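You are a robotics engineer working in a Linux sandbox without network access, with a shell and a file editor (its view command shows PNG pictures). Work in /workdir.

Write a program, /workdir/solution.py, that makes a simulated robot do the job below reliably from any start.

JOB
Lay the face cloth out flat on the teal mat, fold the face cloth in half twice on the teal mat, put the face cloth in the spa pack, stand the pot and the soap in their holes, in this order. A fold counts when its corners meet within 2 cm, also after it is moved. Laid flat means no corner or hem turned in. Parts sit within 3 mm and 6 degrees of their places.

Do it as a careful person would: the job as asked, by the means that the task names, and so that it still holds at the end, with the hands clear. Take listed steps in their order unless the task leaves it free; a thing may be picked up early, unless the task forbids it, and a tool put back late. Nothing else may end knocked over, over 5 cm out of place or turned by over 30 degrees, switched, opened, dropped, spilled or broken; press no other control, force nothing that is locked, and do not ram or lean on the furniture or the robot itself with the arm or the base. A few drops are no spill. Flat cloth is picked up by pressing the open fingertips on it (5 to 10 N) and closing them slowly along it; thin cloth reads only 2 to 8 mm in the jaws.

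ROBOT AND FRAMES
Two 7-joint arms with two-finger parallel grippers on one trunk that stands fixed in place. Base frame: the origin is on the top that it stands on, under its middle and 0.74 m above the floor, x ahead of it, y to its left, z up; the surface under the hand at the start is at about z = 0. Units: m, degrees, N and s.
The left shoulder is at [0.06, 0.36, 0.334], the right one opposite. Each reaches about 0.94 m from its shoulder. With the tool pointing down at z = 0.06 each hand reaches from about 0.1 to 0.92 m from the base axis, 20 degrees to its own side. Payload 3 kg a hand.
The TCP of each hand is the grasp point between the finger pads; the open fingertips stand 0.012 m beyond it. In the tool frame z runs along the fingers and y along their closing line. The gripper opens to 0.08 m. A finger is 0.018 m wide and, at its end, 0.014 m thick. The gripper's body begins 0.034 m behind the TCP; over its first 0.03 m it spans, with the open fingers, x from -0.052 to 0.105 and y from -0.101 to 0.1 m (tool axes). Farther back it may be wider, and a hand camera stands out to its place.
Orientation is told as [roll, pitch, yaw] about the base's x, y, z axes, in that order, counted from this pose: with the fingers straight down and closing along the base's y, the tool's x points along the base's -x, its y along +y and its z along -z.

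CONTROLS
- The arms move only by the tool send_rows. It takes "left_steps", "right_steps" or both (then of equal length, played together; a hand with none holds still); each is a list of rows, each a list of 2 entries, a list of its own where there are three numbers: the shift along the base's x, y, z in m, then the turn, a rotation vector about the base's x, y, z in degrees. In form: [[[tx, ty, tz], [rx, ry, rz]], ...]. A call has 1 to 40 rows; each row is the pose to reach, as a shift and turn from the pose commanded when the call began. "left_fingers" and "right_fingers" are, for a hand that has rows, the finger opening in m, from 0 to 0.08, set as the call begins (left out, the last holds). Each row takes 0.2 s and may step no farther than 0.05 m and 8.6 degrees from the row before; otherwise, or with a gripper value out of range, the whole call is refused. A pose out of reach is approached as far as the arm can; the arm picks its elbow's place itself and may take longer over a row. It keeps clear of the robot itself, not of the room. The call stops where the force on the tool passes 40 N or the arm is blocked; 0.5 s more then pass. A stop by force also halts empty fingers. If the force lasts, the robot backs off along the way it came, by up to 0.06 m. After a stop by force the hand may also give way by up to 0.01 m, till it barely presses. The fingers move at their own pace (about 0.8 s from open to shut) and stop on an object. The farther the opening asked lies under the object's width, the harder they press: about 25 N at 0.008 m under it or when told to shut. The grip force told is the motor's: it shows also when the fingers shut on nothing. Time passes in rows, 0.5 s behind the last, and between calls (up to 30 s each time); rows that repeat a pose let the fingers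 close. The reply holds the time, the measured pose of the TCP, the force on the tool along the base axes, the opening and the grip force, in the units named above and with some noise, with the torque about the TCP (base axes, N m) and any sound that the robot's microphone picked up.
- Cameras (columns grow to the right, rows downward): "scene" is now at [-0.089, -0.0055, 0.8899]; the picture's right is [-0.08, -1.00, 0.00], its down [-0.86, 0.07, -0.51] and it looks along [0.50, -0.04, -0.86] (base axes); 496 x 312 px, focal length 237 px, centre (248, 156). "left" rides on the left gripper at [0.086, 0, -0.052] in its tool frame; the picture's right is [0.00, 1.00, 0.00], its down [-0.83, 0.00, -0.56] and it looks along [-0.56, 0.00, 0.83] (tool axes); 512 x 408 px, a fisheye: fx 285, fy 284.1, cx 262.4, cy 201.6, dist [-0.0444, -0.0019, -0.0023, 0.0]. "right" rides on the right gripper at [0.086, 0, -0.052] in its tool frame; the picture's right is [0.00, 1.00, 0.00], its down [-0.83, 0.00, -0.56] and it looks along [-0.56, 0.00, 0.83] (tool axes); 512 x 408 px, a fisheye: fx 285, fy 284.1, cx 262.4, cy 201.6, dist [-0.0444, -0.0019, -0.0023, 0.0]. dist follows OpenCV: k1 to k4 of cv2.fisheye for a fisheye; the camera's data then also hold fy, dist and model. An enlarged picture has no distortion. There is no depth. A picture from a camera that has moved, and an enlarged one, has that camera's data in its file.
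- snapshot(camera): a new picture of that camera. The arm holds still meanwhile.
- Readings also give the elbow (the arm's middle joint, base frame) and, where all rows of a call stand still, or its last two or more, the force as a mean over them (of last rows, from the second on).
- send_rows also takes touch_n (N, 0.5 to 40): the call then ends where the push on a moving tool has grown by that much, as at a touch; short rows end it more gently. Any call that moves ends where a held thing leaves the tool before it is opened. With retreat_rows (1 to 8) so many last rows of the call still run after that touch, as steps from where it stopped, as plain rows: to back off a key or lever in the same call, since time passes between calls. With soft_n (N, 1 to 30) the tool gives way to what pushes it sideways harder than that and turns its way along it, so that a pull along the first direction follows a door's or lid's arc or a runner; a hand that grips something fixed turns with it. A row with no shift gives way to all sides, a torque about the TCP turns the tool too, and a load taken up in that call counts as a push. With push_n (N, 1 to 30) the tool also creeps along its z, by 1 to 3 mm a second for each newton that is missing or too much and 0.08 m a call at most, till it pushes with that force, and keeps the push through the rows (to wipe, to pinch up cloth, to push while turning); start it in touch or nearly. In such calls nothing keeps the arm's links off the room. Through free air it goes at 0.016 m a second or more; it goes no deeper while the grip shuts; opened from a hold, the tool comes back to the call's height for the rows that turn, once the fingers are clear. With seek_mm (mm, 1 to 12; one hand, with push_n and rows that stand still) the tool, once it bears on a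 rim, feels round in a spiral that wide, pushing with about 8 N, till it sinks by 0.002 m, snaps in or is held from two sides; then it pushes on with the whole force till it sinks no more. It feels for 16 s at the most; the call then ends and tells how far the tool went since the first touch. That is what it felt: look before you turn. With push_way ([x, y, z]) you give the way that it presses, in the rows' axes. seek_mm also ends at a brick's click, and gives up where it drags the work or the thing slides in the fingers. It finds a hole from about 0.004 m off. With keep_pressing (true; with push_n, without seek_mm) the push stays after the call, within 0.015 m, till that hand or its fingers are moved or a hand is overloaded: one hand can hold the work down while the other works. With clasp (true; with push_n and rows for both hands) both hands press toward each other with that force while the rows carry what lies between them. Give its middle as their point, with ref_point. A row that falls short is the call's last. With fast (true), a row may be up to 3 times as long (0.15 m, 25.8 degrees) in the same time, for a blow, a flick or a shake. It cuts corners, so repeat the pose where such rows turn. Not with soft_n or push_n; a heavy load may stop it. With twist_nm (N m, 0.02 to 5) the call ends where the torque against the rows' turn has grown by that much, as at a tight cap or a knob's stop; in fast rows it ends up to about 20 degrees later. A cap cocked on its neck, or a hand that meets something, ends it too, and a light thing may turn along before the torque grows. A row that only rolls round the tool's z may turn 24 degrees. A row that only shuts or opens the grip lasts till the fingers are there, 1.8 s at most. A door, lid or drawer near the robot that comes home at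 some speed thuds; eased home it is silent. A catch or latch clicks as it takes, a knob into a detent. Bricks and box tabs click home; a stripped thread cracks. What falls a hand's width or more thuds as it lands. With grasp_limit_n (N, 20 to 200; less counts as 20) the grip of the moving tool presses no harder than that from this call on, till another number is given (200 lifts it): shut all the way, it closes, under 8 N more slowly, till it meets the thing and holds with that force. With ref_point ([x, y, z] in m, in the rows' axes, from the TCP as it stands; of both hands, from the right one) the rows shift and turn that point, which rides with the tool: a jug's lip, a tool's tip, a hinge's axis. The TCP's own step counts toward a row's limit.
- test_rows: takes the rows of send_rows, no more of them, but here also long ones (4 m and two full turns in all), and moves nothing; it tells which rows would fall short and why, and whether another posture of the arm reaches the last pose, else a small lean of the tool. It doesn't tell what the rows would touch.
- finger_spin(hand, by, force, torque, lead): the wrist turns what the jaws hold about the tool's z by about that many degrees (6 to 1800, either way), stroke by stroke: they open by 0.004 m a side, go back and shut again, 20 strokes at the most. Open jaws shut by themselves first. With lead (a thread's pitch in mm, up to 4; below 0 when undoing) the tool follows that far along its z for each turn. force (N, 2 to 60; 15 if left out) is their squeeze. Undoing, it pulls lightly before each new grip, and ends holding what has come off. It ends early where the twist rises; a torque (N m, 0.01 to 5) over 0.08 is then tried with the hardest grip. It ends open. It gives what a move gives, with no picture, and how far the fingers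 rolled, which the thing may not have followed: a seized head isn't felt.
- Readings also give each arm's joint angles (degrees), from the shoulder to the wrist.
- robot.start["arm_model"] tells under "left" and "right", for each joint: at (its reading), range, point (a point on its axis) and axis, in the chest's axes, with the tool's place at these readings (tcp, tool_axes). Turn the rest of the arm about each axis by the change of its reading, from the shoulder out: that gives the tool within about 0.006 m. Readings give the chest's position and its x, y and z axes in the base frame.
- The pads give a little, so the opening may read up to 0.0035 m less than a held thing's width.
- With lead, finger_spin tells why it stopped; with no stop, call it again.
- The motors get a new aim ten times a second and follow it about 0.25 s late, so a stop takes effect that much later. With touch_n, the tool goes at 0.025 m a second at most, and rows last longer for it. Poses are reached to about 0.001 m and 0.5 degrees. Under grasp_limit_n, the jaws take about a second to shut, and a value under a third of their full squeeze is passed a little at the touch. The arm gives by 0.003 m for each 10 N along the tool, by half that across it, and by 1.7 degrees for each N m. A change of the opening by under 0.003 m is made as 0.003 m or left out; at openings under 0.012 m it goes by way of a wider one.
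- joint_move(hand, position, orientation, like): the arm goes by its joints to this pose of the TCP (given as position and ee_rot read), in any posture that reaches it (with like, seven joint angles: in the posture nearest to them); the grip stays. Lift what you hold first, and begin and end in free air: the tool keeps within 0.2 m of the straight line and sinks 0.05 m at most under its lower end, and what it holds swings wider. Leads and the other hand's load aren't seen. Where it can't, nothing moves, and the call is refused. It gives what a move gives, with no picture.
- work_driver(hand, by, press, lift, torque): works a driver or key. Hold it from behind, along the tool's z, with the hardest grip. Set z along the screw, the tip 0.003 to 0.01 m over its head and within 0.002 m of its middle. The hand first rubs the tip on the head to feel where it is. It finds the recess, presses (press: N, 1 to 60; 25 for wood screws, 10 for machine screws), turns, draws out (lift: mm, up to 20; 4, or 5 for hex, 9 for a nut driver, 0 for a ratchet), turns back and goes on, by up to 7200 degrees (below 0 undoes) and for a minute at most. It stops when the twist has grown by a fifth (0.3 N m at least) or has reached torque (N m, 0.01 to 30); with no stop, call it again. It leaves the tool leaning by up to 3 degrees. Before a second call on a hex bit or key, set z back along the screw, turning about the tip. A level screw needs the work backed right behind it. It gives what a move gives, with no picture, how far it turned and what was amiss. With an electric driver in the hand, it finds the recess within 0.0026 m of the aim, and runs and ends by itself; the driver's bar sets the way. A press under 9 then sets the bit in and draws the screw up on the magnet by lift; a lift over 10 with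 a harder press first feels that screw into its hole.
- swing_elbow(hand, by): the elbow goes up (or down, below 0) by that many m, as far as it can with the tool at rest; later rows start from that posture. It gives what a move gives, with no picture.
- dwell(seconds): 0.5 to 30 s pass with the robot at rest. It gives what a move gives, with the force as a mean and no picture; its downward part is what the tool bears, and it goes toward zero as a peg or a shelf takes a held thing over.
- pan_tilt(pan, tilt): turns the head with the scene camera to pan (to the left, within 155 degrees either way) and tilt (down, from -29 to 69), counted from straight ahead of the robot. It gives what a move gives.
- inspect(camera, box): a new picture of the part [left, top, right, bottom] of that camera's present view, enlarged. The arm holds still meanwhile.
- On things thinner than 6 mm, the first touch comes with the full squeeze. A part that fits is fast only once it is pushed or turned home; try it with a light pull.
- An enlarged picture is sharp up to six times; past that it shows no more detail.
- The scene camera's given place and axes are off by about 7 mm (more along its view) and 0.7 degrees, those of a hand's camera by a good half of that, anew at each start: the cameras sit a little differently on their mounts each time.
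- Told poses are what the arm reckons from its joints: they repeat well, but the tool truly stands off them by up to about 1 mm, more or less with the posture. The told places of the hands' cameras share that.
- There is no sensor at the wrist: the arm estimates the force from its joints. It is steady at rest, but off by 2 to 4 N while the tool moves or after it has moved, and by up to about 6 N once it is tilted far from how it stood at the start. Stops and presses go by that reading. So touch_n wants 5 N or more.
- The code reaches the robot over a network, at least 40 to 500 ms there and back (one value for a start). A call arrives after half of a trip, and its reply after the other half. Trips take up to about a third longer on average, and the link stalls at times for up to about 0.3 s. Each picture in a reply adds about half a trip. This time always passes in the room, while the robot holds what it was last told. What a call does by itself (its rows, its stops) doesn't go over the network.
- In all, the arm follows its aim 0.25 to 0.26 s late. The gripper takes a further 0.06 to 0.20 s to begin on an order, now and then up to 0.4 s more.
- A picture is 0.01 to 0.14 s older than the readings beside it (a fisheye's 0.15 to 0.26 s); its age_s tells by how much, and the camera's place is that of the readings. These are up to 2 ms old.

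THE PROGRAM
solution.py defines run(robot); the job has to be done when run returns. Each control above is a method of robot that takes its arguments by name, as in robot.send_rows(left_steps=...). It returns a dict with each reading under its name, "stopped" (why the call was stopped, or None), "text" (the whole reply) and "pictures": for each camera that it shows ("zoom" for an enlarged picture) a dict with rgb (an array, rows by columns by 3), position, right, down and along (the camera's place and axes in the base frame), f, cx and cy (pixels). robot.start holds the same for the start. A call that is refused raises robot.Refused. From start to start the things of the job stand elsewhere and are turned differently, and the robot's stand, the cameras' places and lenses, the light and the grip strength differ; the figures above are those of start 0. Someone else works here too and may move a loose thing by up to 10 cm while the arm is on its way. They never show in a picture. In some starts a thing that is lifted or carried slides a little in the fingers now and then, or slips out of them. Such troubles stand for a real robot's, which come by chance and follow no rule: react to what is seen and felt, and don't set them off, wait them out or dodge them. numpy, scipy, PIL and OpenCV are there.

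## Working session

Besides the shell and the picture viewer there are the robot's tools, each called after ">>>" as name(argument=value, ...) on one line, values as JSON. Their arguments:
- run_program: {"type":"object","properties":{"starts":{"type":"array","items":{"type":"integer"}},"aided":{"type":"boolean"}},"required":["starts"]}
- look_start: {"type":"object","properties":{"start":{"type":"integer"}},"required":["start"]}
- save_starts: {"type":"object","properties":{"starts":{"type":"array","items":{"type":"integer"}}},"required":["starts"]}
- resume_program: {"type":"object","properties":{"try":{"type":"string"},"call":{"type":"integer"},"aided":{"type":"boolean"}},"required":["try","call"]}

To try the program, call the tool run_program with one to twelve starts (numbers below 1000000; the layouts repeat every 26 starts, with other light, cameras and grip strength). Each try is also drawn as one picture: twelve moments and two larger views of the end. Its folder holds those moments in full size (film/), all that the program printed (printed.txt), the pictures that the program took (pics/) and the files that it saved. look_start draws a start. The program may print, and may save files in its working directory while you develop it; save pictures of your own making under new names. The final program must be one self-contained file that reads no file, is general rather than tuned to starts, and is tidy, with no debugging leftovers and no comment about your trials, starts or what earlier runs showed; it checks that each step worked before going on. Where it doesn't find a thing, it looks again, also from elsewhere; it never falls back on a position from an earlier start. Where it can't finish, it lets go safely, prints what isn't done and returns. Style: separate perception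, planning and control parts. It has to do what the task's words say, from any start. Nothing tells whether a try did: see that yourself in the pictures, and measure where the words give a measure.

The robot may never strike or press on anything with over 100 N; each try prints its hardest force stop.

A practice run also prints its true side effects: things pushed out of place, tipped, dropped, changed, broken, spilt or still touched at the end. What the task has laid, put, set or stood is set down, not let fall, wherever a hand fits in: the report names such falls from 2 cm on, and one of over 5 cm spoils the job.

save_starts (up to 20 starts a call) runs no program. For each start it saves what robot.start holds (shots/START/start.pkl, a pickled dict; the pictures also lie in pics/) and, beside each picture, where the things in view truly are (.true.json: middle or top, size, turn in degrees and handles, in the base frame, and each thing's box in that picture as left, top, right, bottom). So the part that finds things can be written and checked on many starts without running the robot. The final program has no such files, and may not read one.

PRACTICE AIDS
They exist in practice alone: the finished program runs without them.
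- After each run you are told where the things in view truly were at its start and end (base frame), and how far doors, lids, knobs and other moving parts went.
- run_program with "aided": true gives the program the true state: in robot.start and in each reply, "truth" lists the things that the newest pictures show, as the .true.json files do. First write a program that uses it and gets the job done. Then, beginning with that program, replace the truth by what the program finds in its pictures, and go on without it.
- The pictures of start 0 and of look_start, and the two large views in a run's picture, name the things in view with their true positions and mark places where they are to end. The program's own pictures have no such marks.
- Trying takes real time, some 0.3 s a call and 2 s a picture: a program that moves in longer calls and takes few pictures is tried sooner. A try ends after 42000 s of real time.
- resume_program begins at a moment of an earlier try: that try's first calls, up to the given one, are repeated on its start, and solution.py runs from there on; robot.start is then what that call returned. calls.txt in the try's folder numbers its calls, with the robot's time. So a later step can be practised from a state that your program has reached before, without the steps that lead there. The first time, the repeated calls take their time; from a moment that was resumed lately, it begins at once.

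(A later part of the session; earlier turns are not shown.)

```bash
cd /workdir && cat src/parts/c_cloth.py src/parts/d_plan.py
```

```text
# ---- the cloth ----

@dataclass
class Corner:
    point: np.ndarray
    angle: float
    index: int


class Outline:
    """The cloth's outline from above: evenly spaced points, counter-clockwise."""
    STEP = 0.001

    def __init__(self, points, area):
        ring = gaussian_filter1d(points, 1.5, axis=0, mode='wrap')
        ring = np.vstack([ring, ring[:1]])
        way = np.concatenate([[0], np.cumsum(np.linalg.norm(np.diff(ring, axis=0), axis=1))])
        self.points = np.stack([np.interp(np.arange(0, way[-1], self.STEP), way, ring[:, i]) for i in (0, 1)], 1)
        self.area = area
        self.box, self.size = enclosing_box(self.points)

    def stretch(self, first, last):
        return self.points[np.arange(first, last + 1) % len(self.points)]

    def between(self, a, b):
        return self.stretch(a.index, a.index + (b.index - a.index) % len(self.points))

    def line(self, first, last):
        points = self.stretch(first, last)
        along = np.linalg.svd(points - points.mean(0))[2][0]
        return points.mean(0), along * np.sign(along @ (points[-1] - points[0]))

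    @cached_property
    def corners(self):
        """The sharp outward bends, each where the lines of its two hems cross."""
        ahead = np.roll(self.points, -22, 0) - self.points
        behind = self.points - np.roll(self.points, 22, 0)
        bend = (np.degrees(np.arctan2(*ahead.T[::-1]) - np.arctan2(*behind.T[::-1])) + 150) % 360 - 150
        peaks = (bend > 40) & (bend >= maximum_filter1d(bend, 51, mode='wrap'))
        corners = []
        for i in np.flatnonzero(peaks):
            (p, into), (q, out) = self.line(i - 30, i - 6), self.line(i + 6, i + 30)
            crossing = p + into * np.linalg.lstsq(np.stack([into, -out], 1), q - p, rcond=None)[0][0]
            point = crossing if length(crossing - self.points[i]) < 0.006 else self.points[i]
            corners.append(Corner(point, 180 - (heading(out) - heading(into)) % 360, i))
        return corners

    def bulge(self, a, b):
        """How far the outline strays from the straight line between two corners."""
        return float(np.abs((self.between(a, b) - a.point) @ left_of(direction(b.point - a.point))).max())

    def ripple(self, a, b):
        """The size of the worst small kink in the hem between two corners."""
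        hem = self.between(a, b)[8:-8] @ left_of(direction(b.point - a.point))
        return float(np.abs(hem - gaussian_filter1d(hem, 10, mode='nearest'))[8:-8].max()) if len(hem) > 30 else 0.0

    def depth(self, point):
        """How far inside the outline the point lies."""
        return cv2.pointPolygonTest(np.float32(self.points * 1000), (point * 1000).tolist(), True) / 1000

    def reach(self, point, way, width=0.009):
        """How far the cloth extends from the point along a direction, within a lane of that half-width."""
        lane = self.points[np.abs((self.points - point) @ left_of(way)) < width]
        along = (lane - point) @ way
        return float(np.median(along[along > along.max() - 0.012])) if len(lane) else 0.0


def find_cloth(views, z, grid=TABLE):
    """The outline of what all views that see a point take for cloth there, at that height."""
    points = raised(grid.xy, z)
    seen = np.array([view.sees(points) for view in views])
    pink = np.array([view.shows('pink', points) for view in views])
    blobs = grid.blobs(tidy((pink | ~seen).all(0) & seen.any(0), 5), 0.05 * CLOTH ** 2)
    return Outline(*blobs[0]) if blobs else None


def cloth_in_tray(view, tray):
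    outline = find_cloth([view], TRAY_RIM / 2, Grid.around(tray.centre, 0.24, 0.002))
    return outline if outline and tray.covers(outline.box.centre, TRAY) else None


def flat_corners(outline, slack=0.0):
    """The four corners, counter-clockwise, if the outline is that of the whole cloth lying flat."""
    corners = sorted(outline.corners, key=lambda corner: corner.angle)[:4]
    corners.sort(key=lambda corner: corner.index)
    if len(corners) < 4 or outline.area < 0.96 * CLOTH ** 2:
        return None
    for a, b in zip(corners, corners[1:] + corners[:1]):
        if abs(length(a.point - b.point) - CLOTH) > 0.0095 + slack or not 68 < a.angle < 100:
            return None
        if outline.bulge(a, b) > 0.016 or outline.ripple(a, b) > 0.002:
            return None
    return np.array([corner.point for corner in corners])


def warp(outline, corners):
    """The way in which the flat cloth's hems bow out: two of them bulge and the other two are hollow."""
    bows = np.zeros(2)
    for a, b in zip(corners, np.roll(corners, -1, 0)):
        out = -left_of(direction(b - a))
        bows += out * outline.reach((a + b) / 2, out, 0.07)
    return bows


@dataclass
class Stack:
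    """Folded cloth. Its frame's x points from the first crease to the hems, and its y along that crease."""
    outline: Outline
    frame: Frame
    views: list
    top: float

    @classmethod
    def seen(cls, views, guess, layers):
        top = guess.z + layers * LAYER - 0.001
        outline = find_cloth(views, top - LAYER / 2, Grid.around(guess.centre, 0.24, 0.001))
        if outline is None:
            raise Setback('the folded cloth is not where it was left')
        return cls(outline, Frame(outline.box.centre, nearest_turn(outline.box.yaw, guess.yaw, 90), guess.z), views, top)

    def extent(self, axis, sign, lane):
        """How far the cloth reaches from the middle along one of its axes, in the lane at that offset."""
        start = self.frame.centre + self.frame.axes[1 - axis] * lane
        return self.outline.reach(start, self.frame.axes[axis] * sign, 0.006)

    def tip(self, side):
        """How far any layer reaches along the frame's axes, at the hems' corner on that side."""
        local = self.frame.local(self.outline.points) * (1, side)
        return local[local.sum(1) > local.sum(1).max() - 0.025].max(0) * (1, side)

    def is_curled(self):
        """Whether an edge runs across the middle of the top face."""
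        middle = raised(self.frame.world(Grid.around(np.zeros(2), 0.048, 0.0005).xy), self.top)
        return np.percentile(self.views[0].edges(middle, 1.5), 99) > 0.033


def silhouette_tips(grid, mask):
    """The corners of the patch in the mask that point along the grid's diagonal."""
    for outline, _ in grid.blobs(tidy(mask), 0.02 ** 2)[:1]:
        ring = cv2.approxPolyDP(np.float32(outline * 1000), 0.45, True)[:, 0] / 1000
        for before, tip, after in zip(np.roll(ring, 1, 0), ring, np.roll(ring, -1, 0)):
            into, out = direction(tip - before), direction(after - tip)
            is_inside = (tip > grid.xy[0, 0] + 0.01).all() and (tip < grid.xy[-1, -1] - 0.002).all()
            if is_inside and into @ out < 0.7 and left_of(into) @ out > 0 and (into - out).min() > -0.1:
                yield tip


def meeting_points(rays):
    """Where rays from different views meet, with the height. A ray is its view's number, its foot and its slope."""
    numbers, feet, slopes = map(np.array, zip(*rays))
    heights = np.arange(-0.002, 0.03, 0.00025)
    places = feet + slopes * heights[:, None, None]
    misses = np.linalg.norm(places[:, :, None] - places[:, None], axis=-1)
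    nearness = np.maximum(1 - misses / 0.0022, 0) * (numbers[:, None] != numbers)
    while nearness.sum(2).max() > 0.5:
        level, ray = np.unravel_index(nearness.sum(2).argmax(), nearness.shape[:2])
        bundle = np.append(np.flatnonzero(nearness[level, ray] > 0.2), ray)
        yield np.append(places[level, bundle].mean(0), heights[level])
        nearness[:, bundle] = nearness[:, :, bundle] = 0


class Corners:
    """The cloth's corners where they lie on one another, from sharp views of which the first is from above.

    They are told along the hems and away from the second crease, with their heights over the ground.
    """
    GRID = Grid((-0.055, 0.025), (-0.055, 0.025), 0.00025)

    def __init__(self, square, side, views):
        frame, ground = Frame(square.frame.world(square.tip(side)), square.frame.yaw), square.frame.z
        plane = frame.world(self.GRID.xy * (1, side))
        rays = [(number, tip, (frame.local(view.place[:2]) * (1, side) - tip) / (view.place[2] - ground))
                for number, view in enumerate(views)
                for tip in silhouette_tips(self.GRID, view.shows('pink', raised(plane, ground)))]
        edges = np.max([view.edges(raised(plane, square.top), 1.2) for view in views], 0)
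        faces = [face for face, _ in self.GRID.blobs(tidy(edges < 0.021, 9, 1), 0.02 ** 2)]
        self.standing_out = [point for point in meeting_points(rays) if point[2] > 0] if rays else []
        self.from_above = [tip + slope * 2 * LAYER for number, tip, slope in rays if number == 0]
        self.top = outermost(min(faces, key=lambda face: face.sum(1).min()), 45) + 0.0015 if faces else None

    @property
    def are_made_out(self):
        return self.top is not None and len(self.standing_out) > 0

    @property
    def second(self):
        """The corner that is taken for that of the second layer."""
        low = [corner for corner in self.standing_out if corner[2] < 2.35 * LAYER]
        return max(low, key=lambda corner: corner[0]) if low else min(self.standing_out, key=lambda corner: corner[2])

    def gap(self, hidden):
        """How far apart they lie. A lowest corner that is out of sight is taken to lie that far in from the second."""
        points = [self.top, *self.from_above, *(corner[:2] for corner in self.standing_out)]
        if min(corner[2] for corner in self.standing_out) > 1.25 * LAYER:
            points.append(self.second[:2] - hidden)
        return max(length(a - b) for a in points for b in points)

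    def gap_on_mat(self):
        return self.gap((0.004, 0.008)) if self.are_made_out else np.inf

    def gap_in_pack(self):
        """The wall may have turned the lowest corner under; the second one then stands too high or too low."""
        is_sound = self.are_made_out and 1.35 * LAYER < self.second[2] < 2.35 * LAYER
        return self.gap((0.010, 0.004)) if is_sound else np.inf


def check_strip(strip):
    """The cloth must be folded in half, hem on hem."""
    widths = [strip.extent(0, 1, lane) + strip.extent(0, -1, lane) for lane in (-0.12, 0.12)]
    if strip.outline.area > 0.545 * CLOTH ** 2 or not 0.295 < strip.outline.size[0] < 0.325 or max(widths) > 0.158:
        raise Setback('the corners do not meet after the first fold')


def check_square(square):
    if square.outline.size[0] > 0.19:
        raise Setback('the cloth is not folded to a square')


def check_in_bay(square, pack):
    bay = Frame(pack.world(BAY), pack.yaw)
    if np.abs(bay.local(square.outline.points)).max() > 0.11:
        raise Setback('the cloth does not lie within the bay')


# ======================================================================================
# Planning. A pose is (x, y, z, yaw, pitch, roll); a waypoint maps hands to poses; a path lists waypoints.
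# ======================================================================================

SAFE_HEIGHT = 0.10
FINGERTIP = 0.012
GRIP_HEIGHT = 0.0275
CARRY_HEIGHT = 0.046
X, Y = np.eye(2)


def pose(xy, z, yaw, pitch=0.0, roll=0.0):
    return np.array([*xy, z, yaw, pitch, roll])


PARKED = {'left': pose((0.44, 0.62), 0.29, 0), 'right': pose((0.56, -0.48), 0.29, 20)}


def solo(hand, *poses):
    return [{hand: each} for each in poses]


def at_height(waypoint, z):
    return {hand: np.array([*each[:2], z, *each[3:]]) for hand, each in waypoint.items()}


def at_least(waypoint, z):
    return {hand: np.array([*each[:2], max(each[2], z), *each[3:]]) for hand, each in waypoint.items()}


def natural_yaw(hand, xy, yaw, period=360):
    """The yaw, changed by whole periods to lie nearest to the middle of the wrist's range at that place."""
    return nearest_turn(yaw, heading(xy - SHOULDER[hand]) + (-45 if hand == 'left' else 45), period)


def abreast(middle, gap, z, line=90.0, lean=0.0):
    """Both hands side by side on a line, closing across it, with their cameras outward."""
    half = unit(line) * gap / 2
    return {'left': pose(middle + half, z, line - 180, roll=lean), 'right': pose(middle - half, z, line, roll=-lean)}


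def overhead(point, z, yaw, pitch=25):
    """The pose that puts the hand's camera above the point."""
    return pose(point + unit(yaw) * (unit(pitch) @ (0.086, -0.052)), z, yaw, pitch)


def within_reach(hand, xy, z):
    """The point, drawn towards the shoulder as far as a hand that points down at that height needs."""
    away = xy - SHOULDER[hand]
    return SHOULDER[hand] + direction(away) * min(length(away), 0.075 + np.sqrt(0.70 ** 2 - (z - 0.127) ** 2))


def interpolate(path, step, turn):
    """The path's waypoints after the first, filled in so that no hand steps or turns by more than that."""
    dense = []
    for a, b in zip(path, path[1:]):
        count = max(max(length((b[h] - a[h])[:3]) / step, np.abs(b[h] - a[h])[3:].sum() / turn) for h in a)
        count = int(np.ceil(count - 0.01))
        dense += [{h: a[h] + (b[h] - a[h]) * (i + 1) / count for h in a} for i in range(count)]
    return dense or path[-1:]


def orientation(each):
    return Rotation.from_euler('xyz', each[:2:-1], degrees=True)


def as_rows(waypoints, start):
    """The waypoints as the robot takes them: shifts and turns from the start."""
    return {f'{hand}_steps': [[(way[hand] - first)[:3].tolist(),
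                               (orientation(way[hand]) * orientation(first).inv()).as_rotvec(degrees=True).tolist()]
                              for way in waypoints] for hand, first in start.items()}


# ---- the tray ----

def clearing_shift(tray, site):
    """A push, nearly square to the tray's left wall, that leaves the cloth room round the site."""
    way = unit(np.clip(-73, tray.yaw - 198, tray.yaw - 162))
    rim = tray.world(box_outline(TRAY)[0]) - site + X * 0.02
    pushes = np.arange(0, 0.2, 0.002)
    return way * next((push for push in pushes if (np.abs(rim + way * push) > (0.21, 0.192)).any(1).all()), 0.2)


def shove_path(tray, shift):
    """Open fingers, flat against the tray's left wall from outside or from inside, move it by the shift."""
    out = tray.axes[0] * -np.sign(shift @ tray.axes[0])
    touch, shift = tray.world((TRAY[0] / 2 - 0.002, 0)) + out * 0.011, shift - out * 0.004
    return solo('left', *[pose(xy, 0.028, tray.yaw - 180)
                          for xy in (touch + out * 0.018, touch, touch + shift, touch + shift + out * 0.015)])


def tray_grip(tray, outline, side):
    """The spot on the cloth's corner in the tray's left near (side 1) or left far (side -1) angle."""
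    points = np.minimum(tray.local(outline.points) * (1, side), np.array(TRAY) / 2)
    corner = points[np.argmax(points.sum(1))]
    return tray.world(np.minimum(corner - (0.022, 0.018), (0.046, 0.083)) * (1, side))


def aside_of(grip, other):
    """Where the left hand takes its corner, to make room for the right hand at the other one."""
    way = left_of(direction(other - SHOULDER['right']))
    return grip + way * max(0.06, 0.19 - (grip - SHOULDER['right']) @ way)


# ---- laying the cloth out ----

@dataclass
class Hold:
    """Two spots at which to take the cloth, near the ends of what is taken for a hem."""
    left: np.ndarray
    right: np.ndarray
    inward: np.ndarray
    is_hem: bool

    @property
    def waypoint(self):
        span = self.left - self.right
        return abreast((self.left + self.right) / 2, length(span), 0, nearest_turn(heading(span), 90))

    @property
    def laying_way(self):
        """1 if the held hem is to end at the mat's far side, -1 at its near side."""
        return np.sign(self.inward @ left_of(self.left - self.right))


def spot_on_cloth(outline, ideal, jaw_line, opening, walls):
    """The spot nearest to the ideal one at which both fingertips stand on the cloth, clear of the walls."""
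    jaws = Frame(np.zeros(2), heading(jaw_line))
    tips, fingers = jaws.world(box_corners((opening, 0.018))), np.outer((1, 0, -1), jaws.axes[0]) * (opening / 2 + 0.007)

    def has_room(spot):
        return all(clearance(spot + finger, walls) > 0.022 for finger in fingers)

    for spot in sorted(Grid.around(ideal, 0.05, 0.002).xy.reshape(-1, 2), key=lambda spot: length(spot - ideal)):
        if all(outline.depth(spot + tip) > 0.001 for tip in tips) and has_room(spot):
            return spot
    return ideal if has_room(ideal) else None


def holds(outline, opening, walls, avoid, jitter):
    """Ways to take the cloth by two corners, those most like the ends of one hem first."""
    rated = []
    for a, b in itertools.permutations(outline.corners, 2):
        span = b.point - a.point
        inward = left_of(direction(span))
        if not 0.19 < length(span) < 0.37 or (outline.box.centre - a.point) @ inward < 0:
            continue
        flaw = (abs(a.angle - 88) + abs(b.angle - 88)) / 25 + abs(length(span) - CLOTH) / 0.02
        flaw += min(outline.bulge(a, b) / 0.015, 3)
        cost = flaw + 2 * abs(direction(span)[0]) + jitter()
        cost += 1.5 * sum(length(corner.point - spot) < 0.06 for corner in (a, b) for spot in avoid)
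        rated.append((cost, flaw, a.point, b.point, inward))
    for _, flaw, a, b, inward in sorted(rated, key=lambda entry: entry[0]):
        along, inset = direction(b - a) * 0.016, inward * (0.003 + opening / 2)
        spots = [spot_on_cloth(outline, ideal, inward, opening, walls) for ideal in (a + along + inset, b - along + inset)]
        if all(spot is not None for spot in spots) and length(spots[0] - spots[1]) > 0.185:
            yield Hold(*sorted(spots, key=heading, reverse=True), inward, flaw < 2)


def has_stalled(areas):
    """Whether the last few lays, by the share of the cloth that showed before each, have brought no gain."""
    back = 3 if areas[-1] < 0.6 else 5
    return len(areas) >= back and areas[-1] < min(areas[-back] + 0.04, 0.85)


def lifting_path(hold, site):
    """Peel the cloth up by its held hem till it hangs at the side of the mat where the laying begins."""
    span, middle = hold.left - hold.right, (hold.left + hold.right) / 2
    line = nearest_turn(heading(span), 90)
    return [abreast(middle, length(span), 0.06, line), abreast(middle + hold.inward * 0.15, length(span), 0.25, line),
            abreast(site - X * hold.laying_way * 0.2, length(span), 0.33)]


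def laying_path(site, way, gap, inset, release):
    """Draw the hanging cloth over the mat, lowering it, so that it comes to lie round the site."""
    end = site + X * way * (CLOTH / 2 - inset - 0.012 - (release - 0.05) / 2)
    return [abreast(end - X * way * back, gap, z)
            for back, z in ((0.31, 0.33), (0.30, 0.29), (0.05, release + 0.013), (0, release))]


def loose_spots(outline, opening, walls, jitter):
    """Spots at which one hand may take the cloth, far corners first, each with its jaw line."""
    middle = outline.box.centre
    tips = sorted((corner.point for corner in outline.corners), key=lambda point: -point[0] - jitter())
    ideals = [(tip + direction(middle - tip) * (0.015 + opening / 2), direction(middle - tip)) for tip in tips]
    for ideal, jaw_line in ideals + [(middle, X), (middle, Y)]:
        spot = spot_on_cloth(outline, ideal, jaw_line, opening, walls)
        if spot is not None:
            yield spot, jaw_line


def draping_path(hand, start, site):
    """Let the cloth hang from one hand and draw it out on the mat."""
    yaw = natural_yaw(hand, site, start[3], 180)
    stations = (((start[:2] + site) / 2, 0.42), (site + X * 0.15, 0.45), (site + X * 0.15, 0.34), (site - X * 0.13, 0.05))
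    return solo(hand, pose(within_reach(hand, start[:2], 0.26), max(start[2], 0.26), start[3]),
                *[pose(within_reach(hand, xy, z), z, yaw) for xy, z in stations])


# ---- folding and stowing it ----

def square_frame(corners):
    sides = np.roll(corners, -1, 0) - corners
    return Frame(corners.mean(0), np.mean([nearest_turn(heading(side), 0, 90) for side in sides]))


def folding_order(outline, corners):
    """The frame that points to where the hems are to meet, and the side at which the strip is then turned over.

    The corner between the two bulging hems reaches farthest. It is to end on top, where the hand can draw it back.
    """
    frame, bow = square_frame(corners), warp(outline, corners)
    if bow @ frame.axes[0] > 0:
        frame = replace(frame, yaw=frame.yaw + 180)
    return frame, 1 if bow @ frame.axes[1] > 0 else -1


def first_fold(outline, corners, frame, site):
    """Lift the cloth by the middles of its side hems and lay it down double, with its hems trailing.

    The lower layer goes round the outside of the bend, so the grips and the hands' lean give it a little more.
    """
    local, trail, spots = frame.local(corners), np.sign(frame.axes[0] @ X), []
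    for side in (trail, -trail):
        middle = frame.world(local[local[:, 1] * side > 0].mean(0) + (0.0035, -side * 0.018))
        out = frame.axes[1] * side
        spots.append(middle - out * max(0.012 - outline.reach(middle, out), 0))
    grip, gap = Hold(*spots, X, True).waypoint, length(spots[0] - spots[1])
    stations = ((0.23, 0.173, 38), (0.192, 0.148, 38), (0.07, 0.078, 38), (0.03, 0.041, 0), (0, 0.026, 0))
    hung, *lay = [abreast(site + X * (trail * (behind - 0.085) - 0.025), gap, z, lean=trail * lean)
                  for behind, z, lean in stations]
    return grip, [at_height(grip, 0.10), at_height(grip, 0.17), hung], lay


def second_fold(strip, side, opening):
    """Take both layers at that end of the strip and turn them over onto its other end."""
    inset = 0.0045 + opening / 2
    start = strip.frame.world(strip.tip(side) - (0.06, side * inset))
    end = strip.frame.world(strip.tip(-side) + (-0.0535, side * (inset + opening / 2 + 0.021)))
    arc = ((0, 0), (0.03, 0.04), (0.25, 0.09), (0.5, 0.11), (0.75, 0.095), (0.95, 0.06), (1, 0.045))
    yaw = nearest_turn(strip.frame.yaw, 0, 180)
    grip, *path = solo('left', *[pose(start + (end - start) * share, z, yaw) for share, z in arc])
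    return grip, path


def smoothing_path(square, side):
    """Open fingers stroke the turned half towards its end, which may have curled back."""
    yaw = nearest_turn(square.frame.yaw + 90, -90, 180)
    start, end = (square.frame.world(square.tip(-side) + (-0.04, side * back)) for back in (0.10, 0.01))
    return solo('left', pose(start, 0.07, yaw), pose(start, 0.036, yaw), pose(end, 0.036, yaw), pose(end, 0.075, yaw))


def stowing_grip(square, side):
    """Take all layers beside the second crease, which is on that side, and peel them off the mat."""
    frame = square.frame
    start, yaw = frame.world((0.02, side * (square.extent(1, side, 0) - 0.038))), frame.yaw - 90 * (1 + side)
    stations = ((0, 0), (0.01, 0.06), (0.06, 0.12), (0.06, 0.175))
    grip, *peel = solo('left', *[pose(start - frame.axes[1] * side * back, z, yaw) for back, z in stations])
    return grip, peel


def bay_frame(pack):
    return Frame(pack.world(BAY), nearest_turn(pack.yaw, 0, 90))


def stowing_path(bay, side):
    """Draw the hanging cloth in over the bay's far wall; the lean lets its top layer out."""
    stations = ((0.155, 0.175, 0), (0.155, 0.128, 0), (0.125, 0.125, 25), (0.094, 0.11, 25), (0.049, 0.085, 25),
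                (0.005, 0.068, 25), (-0.02, 0.056, 25), (-0.025, 0.04, 0), (-0.027, 0.033, 0))
    return solo('left', *[pose(bay.world((x, side * 0.01)), z, bay.yaw - 90, roll=-lean) for x, z, lean in stations])


# ---- the pot and the soap ----

def seating_yaw(pack, part):
    return natural_yaw('left', pack.world(part.hole), pack.yaw + part.jaw_line - 90, 180)


def grasping_yaws(hand, part, frame, obstacles, opening, liked):
    """The two yaws at which the fingers fit best round the part, the one that points outward first."""
    def merit(yaw):
        tips = frame.centre + np.outer((1, -1), unit(yaw + 90)) * (opening / 2 + 0.007)
        return min(*(clearance(tip, obstacles) for tip in tips), 0.024) - abs(yaw - liked) * 1e-5

    yaw = max(liked + np.arange(-90, 90, 10), key=merit) if part.is_round else frame.yaw - 90
    yaw = nearest_turn(yaw, heading(frame.centre - SHOULDER[hand]), 180)
    return yaw, yaw + 180


def grasping_path(hand, frame, yaw):
    """The close look from above, the last look on the way down, and the grasp."""
    return solo(hand, overhead(frame.centre, frame.z + SAFE_HEIGHT, yaw), pose(frame.centre, frame.z + 0.06, yaw),
                pose(frame.centre, frame.z + GRIP_HEIGHT, yaw))


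def carrying_path(hand, places, first_yaw, yaw):
    yaws = [first_yaw] + [yaw] * (len(places) - 1)
    return solo(hand, *[pose(xy, CARRY_HEIGHT + GRIP_HEIGHT, yaw) for xy, yaw in zip(places, yaws)])


def way_to_hole(pack, part, start):
    """Places on the way to the part's hole that keep it from passing over the cloth or the other hole."""
    side = np.sign(pack.local(start)[1]) * 0.165
    if pack.covers(start, PACK):
        detour = []
    elif side * part.hole[1] > 0:
        detour = [(part.hole[0], side)]
    else:
        detour = [(0.185, side), (0.185, part.hole[1])]
    return [start, *pack.world([*detour, part.hole])]
```

```bash
cd /workdir && cat src/parts/e_arms.py
```

```text
# ======================================================================================
# Control
# ======================================================================================

class Arms:
    """The robot, led by paths."""

    def __init__(self, robot):
        self.robot, self.state = robot, dict(robot.start)
        self.cameras = {name: Camera() for name in ('scene', *HANDS)}
        self.at_rest = True
        self.shut = dict.fromkeys(HANDS, False)

    def call(self, control, **arguments):
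        try:
            reply = getattr(self.robot, control)(**arguments)
        except self.robot.Refused as refusal:
            raise Setback(f'{control} was refused: {refusal}') from refusal
        self.state.update(reply)
        return reply

    def pose(self, hand):
        position, (roll, pitch, yaw) = np.array(self.state[f'{hand}_position']), self.state[f'{hand}_ee_rot']
        return np.array([*position, natural_yaw(hand, position[:2], yaw), pitch, roll])

    def where(self, hands):
        return {hand: self.pose(hand) for hand in hands}

    def width(self, hand):
        return self.state[f'{hand}_width']

    def holds(self, hand):
        return self.shut[hand] and self.width(hand) > 0.0018

    def look(self, camera):
        """A picture, taken once the arms have come to rest."""
        if not self.at_rest:
            self.call('dwell', seconds=0.5)
            self.at_rest = True
        picture = self.call('snapshot', camera=camera)['pictures'][camera]
        return View(picture, self.cameras[camera], orientation(self.pose(camera)) if camera in HANDS else None)

    def enlarge(self, hand, view, points):
        """A sharper picture of the part of the hand's present view that shows the points."""
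        pixels = np.clip(view.project(points), 0, np.array(view.rgb.shape[1::-1]) - 1).astype(int)
        box = [*pixels.min(0).tolist(), *pixels.max(0).tolist()]
        return View(self.call('inspect', camera=hand, box=box)['pictures']['zoom'], view.camera, view.wrist)

    def fill_in(self, path, step, turn):
        path = [{hand: np.array([*each[:3], natural_yaw(hand, each[:2], each[3]), *each[4:]])
                 for hand, each in waypoint.items()} for waypoint in path]
        return interpolate([self.where(path[0]), *path], step, turn)

    def can_follow(self, path):
        rows = as_rows(self.fill_in(path, 0.15, 40)[:40], self.where(path[0]))
        return 'fall short' not in self.call('test_rows', **rows)['text']

    def send(self, waypoints, opening=None, **options):
        """One call's worth of waypoints; tells whether the call ended early, at a touch that was asked for."""
        rows = as_rows(waypoints, self.where(waypoints[0]))
        fingers = {} if opening is None else {f'{hand}_fingers': float(opening) for hand in waypoints[0]}
        self.at_rest = False
        reason = self.call('send_rows', **rows, **fingers, **options)['stopped']
        if opening is not None:
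            self.shut.update(dict.fromkeys(waypoints[0], opening == 0))
        if reason and ('left the tool' in reason or not {'touch_n', 'seek_mm'} & set(options)):
            raise Setback(reason)
        return bool(reason)

    def move(self, path, step=0.04, opening=None, **options):
        """Follow the path, closely where it ends near the table; tells whether a touch ended the move."""
        waypoints = self.fill_in(path, step, 8)
        for first in range(0, len(waypoints), 40):
            batch = waypoints[first:first + 40]
            if self.send(batch, None if first else opening, **options):
                return True
            for hand, goal in batch[-1].items():
                if length((self.pose(hand) - goal)[:3]) > (0.012 if goal[2] < 0.14 else 0.04):
                    raise Setback('a pose is out of reach')
        return False

    def stay(self, hands, rows=1, opening=None, **options):
        return self.send([self.where(hands)] * rows, opening, **options)

    def route(self, goal):
        return [at_least(self.where(goal), SAFE_HEIGHT), at_least(goal, SAFE_HEIGHT), goal]

    def carry(self, path, step=0.04):
        """Follow the path with something in every hand that moves."""
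        self.move(path, step)
        if not all(map(self.holds, path[0])):
            raise Setback('the fingers lost their hold')

    def unwind(self, hand):
        """Park the hand with the arm in a posture like its first one."""
        with suppress(Setback):
            self.move([at_least(self.where([hand]), 0.2)])
        x, y, z, yaw, pitch, roll = PARKED[hand].tolist()
        self.at_rest = False
        self.call('joint_move', hand=hand, position=[x, y, z], orientation=[roll, pitch, yaw],
                  like=list(self.robot.start[f'{hand}_joint angles']))

    def travel(self, goal, opening=None):
        """Go there by way of a safe height; an arm that gets stuck sets out again from a better posture."""
        try:
            self.move(self.route(goal), 0.045, opening)
        except Setback:
            for hand in goal:
                self.unwind(hand)
            self.move(self.route(goal), 0.045, opening)

    def park(self, hands=HANDS):
        away = {hand: PARKED[hand] for hand in hands if length((self.pose(hand) - PARKED[hand])[:3]) > 0.02}
        if away:
            self.travel(away)

    def make_way_for(self, hands):
        self.park([hand for hand in HANDS if hand not in hands])

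    def visit(self, hand, goal, opening=None):
        """One hand goes there, with the other one out of its way."""
        self.make_way_for([hand])
        self.travel({hand: goal}, opening)

    def feel_down(self, hands, floor):
        """Go straight down till the hands touch something or reach the floor; tells whether they touched."""
        return self.move([at_height(self.where(hands), floor)], 0.01, touch_n=6)

    def shift(self, hands, by, step=0.02, opening=None):
        self.move([{hand: each + (*by, 0, 0, 0) for hand, each in self.where(hands).items()}], step, opening)

    def rise(self, hands, by):
        self.shift(hands, (0, 0, by))

    def gather(self, hands, push):
        """Press the open fingertips on the cloth below and close them along it."""
        self.feel_down(hands, FINGERTIP + 0.003)
        for _ in range(4):
            before = self.where(hands)
            self.stay(hands, 3, push_n=push)
            if all(before[hand][2] - self.pose(hand)[2] < 0.004 for hand in hands):
                break
        if any(self.pose(hand)[2] > FINGERTIP + 0.031 for hand in hands):
            raise Setback('something hard is under the fingers')
        self.stay(hands, 1, 0, push_n=push)
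        stalled = [hand for hand in hands if self.state[f'{hand}_grip_force'] < 12]
        if stalled:
            self.rise(stalled, 0.002)
            self.stay(stalled, 2, 0)

    def pinch(self, grip, opening, push=8, least=0.0025, inward=None):
        """Pinch up that much cloth. Given a point to move towards, a hand that misses tries again, wider."""
        self.travel(at_height(grip, 0.065), opening)
        hands = list(grip)
        for retries in range(0 if inward is None else 2, -1, -1):
            self.gather(hands, push)
            hands = [hand for hand in hands if self.width(hand) < least]
            if not hands:
                return
            self.stay(hands, 1, opening)
            self.rise(hands, 0.025)
            if retries:
                opening += 0.012
                self.move([{hand: each + (*direction(inward - each[:2]) * 0.011, 0, 0, 0, 0)
                            for hand, each in self.where(hands).items()}], opening=opening)
        self.stay(list(grip), 1, opening)
        raise Setback('the fingers caught too little of the cloth')

    def unpinch(self, hand, opening, shift, push=7):
        """Press the held cloth down and spread it again with the opening fingers, moving on by the shift."""
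        self.stay([hand], 1, push_n=push)
        here = self.pose(hand)
        self.send(solo(hand, *[here + (*shift * share, 0, 0, 0, 0) for share in (0, 0.33, 0.67, 1, 1)]), opening, push_n=push)
        self.rise([hand], 0.04)


class Lookout:
    """Takes the cameras to where they can find and measure things."""

    def __init__(self, arms):
        self.arms = arms
        self.mat = None
        self.last_seen = {}

    def wide_views(self):
        """Views of the table from one place after another."""
        yield self.arms.look('scene')
        self.arms.park()
        yield self.arms.look('scene')
        for hand, places in (('left', ((0.42, 0.30), (0.52, 0.50), (0.50, 0.0))), ('right', ((0.42, -0.33),))):
            for place in places:
                self.arms.visit(hand, overhead(np.array(place), 0.33, 0))
                yield self.arms.look(hand)

    def locate(self, name, spot, measure):
        """Measure the thing where it was last seen, else wherever a wide view spots it."""
        for guess in itertools.chain([self.last_seen.get(name)], map(spot, self.wide_views())):
            found = None if guess is None else measure(guess)
            if found is not None:
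                self.last_seen[name] = found
                return found
        raise Setback(f'the {name} is nowhere to be seen')

    def above(self, point, z=0.25, beyond=0.0):
        """A view from above the point, or from beyond it, so that the fingers hide less of what lies there."""
        hand, yaw = ('left', 0) if point[1] > self.mat.centre[1] - 0.15 else ('right', 90)
        x, y, z, yaw, pitch, _ = overhead(point + unit(yaw) * beyond, z, yaw)
        self.arms.visit(hand, pose(within_reach(hand, np.array([x, y]), z), z, yaw, pitch))
        return self.arms.look(hand)

    def both_above(self, point, yaw=90, pitch=0):
        self.arms.travel({hand: pose(point + Y * side * 0.145, 0.29, -side * yaw, pitch)
                          for hand, side in zip(HANDS, (1, -1))})
        return [self.arms.look(hand) for hand in HANDS]

    def survey(self):
        """Find the mat, and by its edges how the hands' cameras sit."""
        def measure(mat):
            views = self.both_above(mat.centre + X * 0.06, 0, 15)
            views += self.both_above(mat.centre, 90) + self.both_above(mat.centre, 170)
            return calibrate(views, mat)

        self.mat = self.locate('mat', find_mat, measure)

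    @staticmethod
    def home_in(guess, look, spot):
        """Look at the guess till what is spotted lies there; gives its frame, or None, and the last view."""
        for _ in range(3):
            view = look(guess.centre)
            found = spot(view, guess.centre)
            if found is None or length(found.centre - guess.centre) < 0.04:
                return found, view
            guess = found
        return None, view

    def pack(self):
        def measure(guess):
            pack, view = self.home_in(guess, self.above, lambda view, _: find_pack(view))
            return pack and fit_pack(view, pack)

        return self.locate('pack', find_pack, measure)

    def tray(self):
        """The tray's frame, and the cloth's outline if it lies in there. From afar, the cloth marks the tray."""
        cloth = None

        def spot(view):
            outline = find_cloth([view], TRAY_RIM / 2)
            return outline and outline.box

        def measure(guess):
            nonlocal cloth
            tray, view = self.home_in(guess, self.above, find_tray)
            cloth = tray and cloth_in_tray(view, tray)
            return tray

        return self.locate('tray', spot, measure), cloth

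    def cloth(self, near):
        """The cloth's outline, and the views that it comes from."""
        views = self.both_above(near)
        seen = find_cloth(views, LAYER)
        if seen is None or length(seen.box.centre - near) > 0.15:
            views = []
            for view in self.wide_views():
                seen = find_cloth([view], 3 * LAYER)
                if seen is not None:
                    views = [self.above(seen.box.centre, 0.3, 0.06)]
                    break
        outline = views and find_cloth(views, LAYER - 0.001, Grid.around(seen.box.centre, 0.26, 0.001))
        if not outline:
            raise Setback('the cloth is nowhere to be seen')
        return outline, views

    def strip(self, guess):
        """The cloth folded once."""
        outline, views = self.cloth(guess.centre)
        return Stack.seen(views, replace(guess, centre=outline.box.centre), 2)

    def square(self, guess):
        """The cloth folded twice, from straight above."""
        for _ in range(3):
            self.arms.visit('left', overhead(guess.centre + X * 0.01, 0.19, -170, 20))
            square = Stack.seen([self.arms.look('left')], guess, 4)
            if length(square.frame.centre - guess.centre) < 0.04:
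                return square
            guess = square.frame
        raise Setback('the folded cloth is not where it was left')

    def corners(self, square, side):
        """The square's corners on that side, seen from above and then from outside."""
        frame, tip, outward, views = square.frame, square.tip(side), np.array([1, side]), []
        hand, yaw = ('left', -90) if frame.world(tip)[1] > -0.06 else ('right', 90)
        patch = raised(frame.world(tip - outward * 0.02 + box_corners((0.08, 0.08))), square.top / 2)
        for lean in ((0, 0), (0.06, 0.06), (0.085, -0.02), (-0.02, 0.085)):
            self.arms.visit(hand, overhead(frame.world(tip + outward * (np.array(lean) - 0.005)), 0.15, yaw, 20))
            views.append(self.arms.enlarge(hand, self.arms.look(hand), patch))
        return Corners(square, side, views)

    def close_up(self, point, yaw):
        self.arms.visit('left', overhead(point, SAFE_HEIGHT, yaw))
        return self.arms.look('left')

    def hole(self, pack, part):
        """The pack's frame as it best tells the part's hole."""
        view = self.close_up(pack.world(part.hole), seating_yaw(pack, part))
        return fit_hole(view, pack, part) or pack

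    def part(self, part):
        """Where the part stands, from two views that also tell the height of its foot."""
        def spot(view, _=None):
            return spot_part(view, part, part.height)

        def look(point, aside=-0.06):
            hand = 'left' if length(point - SHOULDER['left']) > 0.24 else 'right'
            yaw = heading(point - SHOULDER[hand])
            self.arms.visit(hand, overhead(point + unit(yaw + 90) * aside, 0.15, yaw))
            return self.arms.look(hand)

        def measure(guess):
            guess, view = self.home_in(guess, look, spot)
            if guess is None:
                return None
            views = [view, look(guess.centre, 0.06)]
            starts = [spot_part(view, part, z + part.height) for z in (0, HOLE_FLOOR, INSERT_TOP)]
            fits = [fit_part(views, part, start or guess, lift=True) for start in starts]
            frame, share = max(fits, key=lambda fit: fit[1])
            return frame if share > 0.45 else None

        return self.locate(part.name, spot, measure)

    def held(self, hand, part):
        """Where the part sits in the hand, from the grasp point, along and across the jaws."""
        x, y, z, yaw = self.arms.pose(hand)[:4]
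        jaws = Frame(np.array([x, y]), yaw)
        frame, share = fit_part([self.arms.look(hand)], part, Frame(jaws.centre, yaw + 90, z - GRIP_HEIGHT), True)
        return jaws.local(frame.centre) if share > 0.5 else None
```

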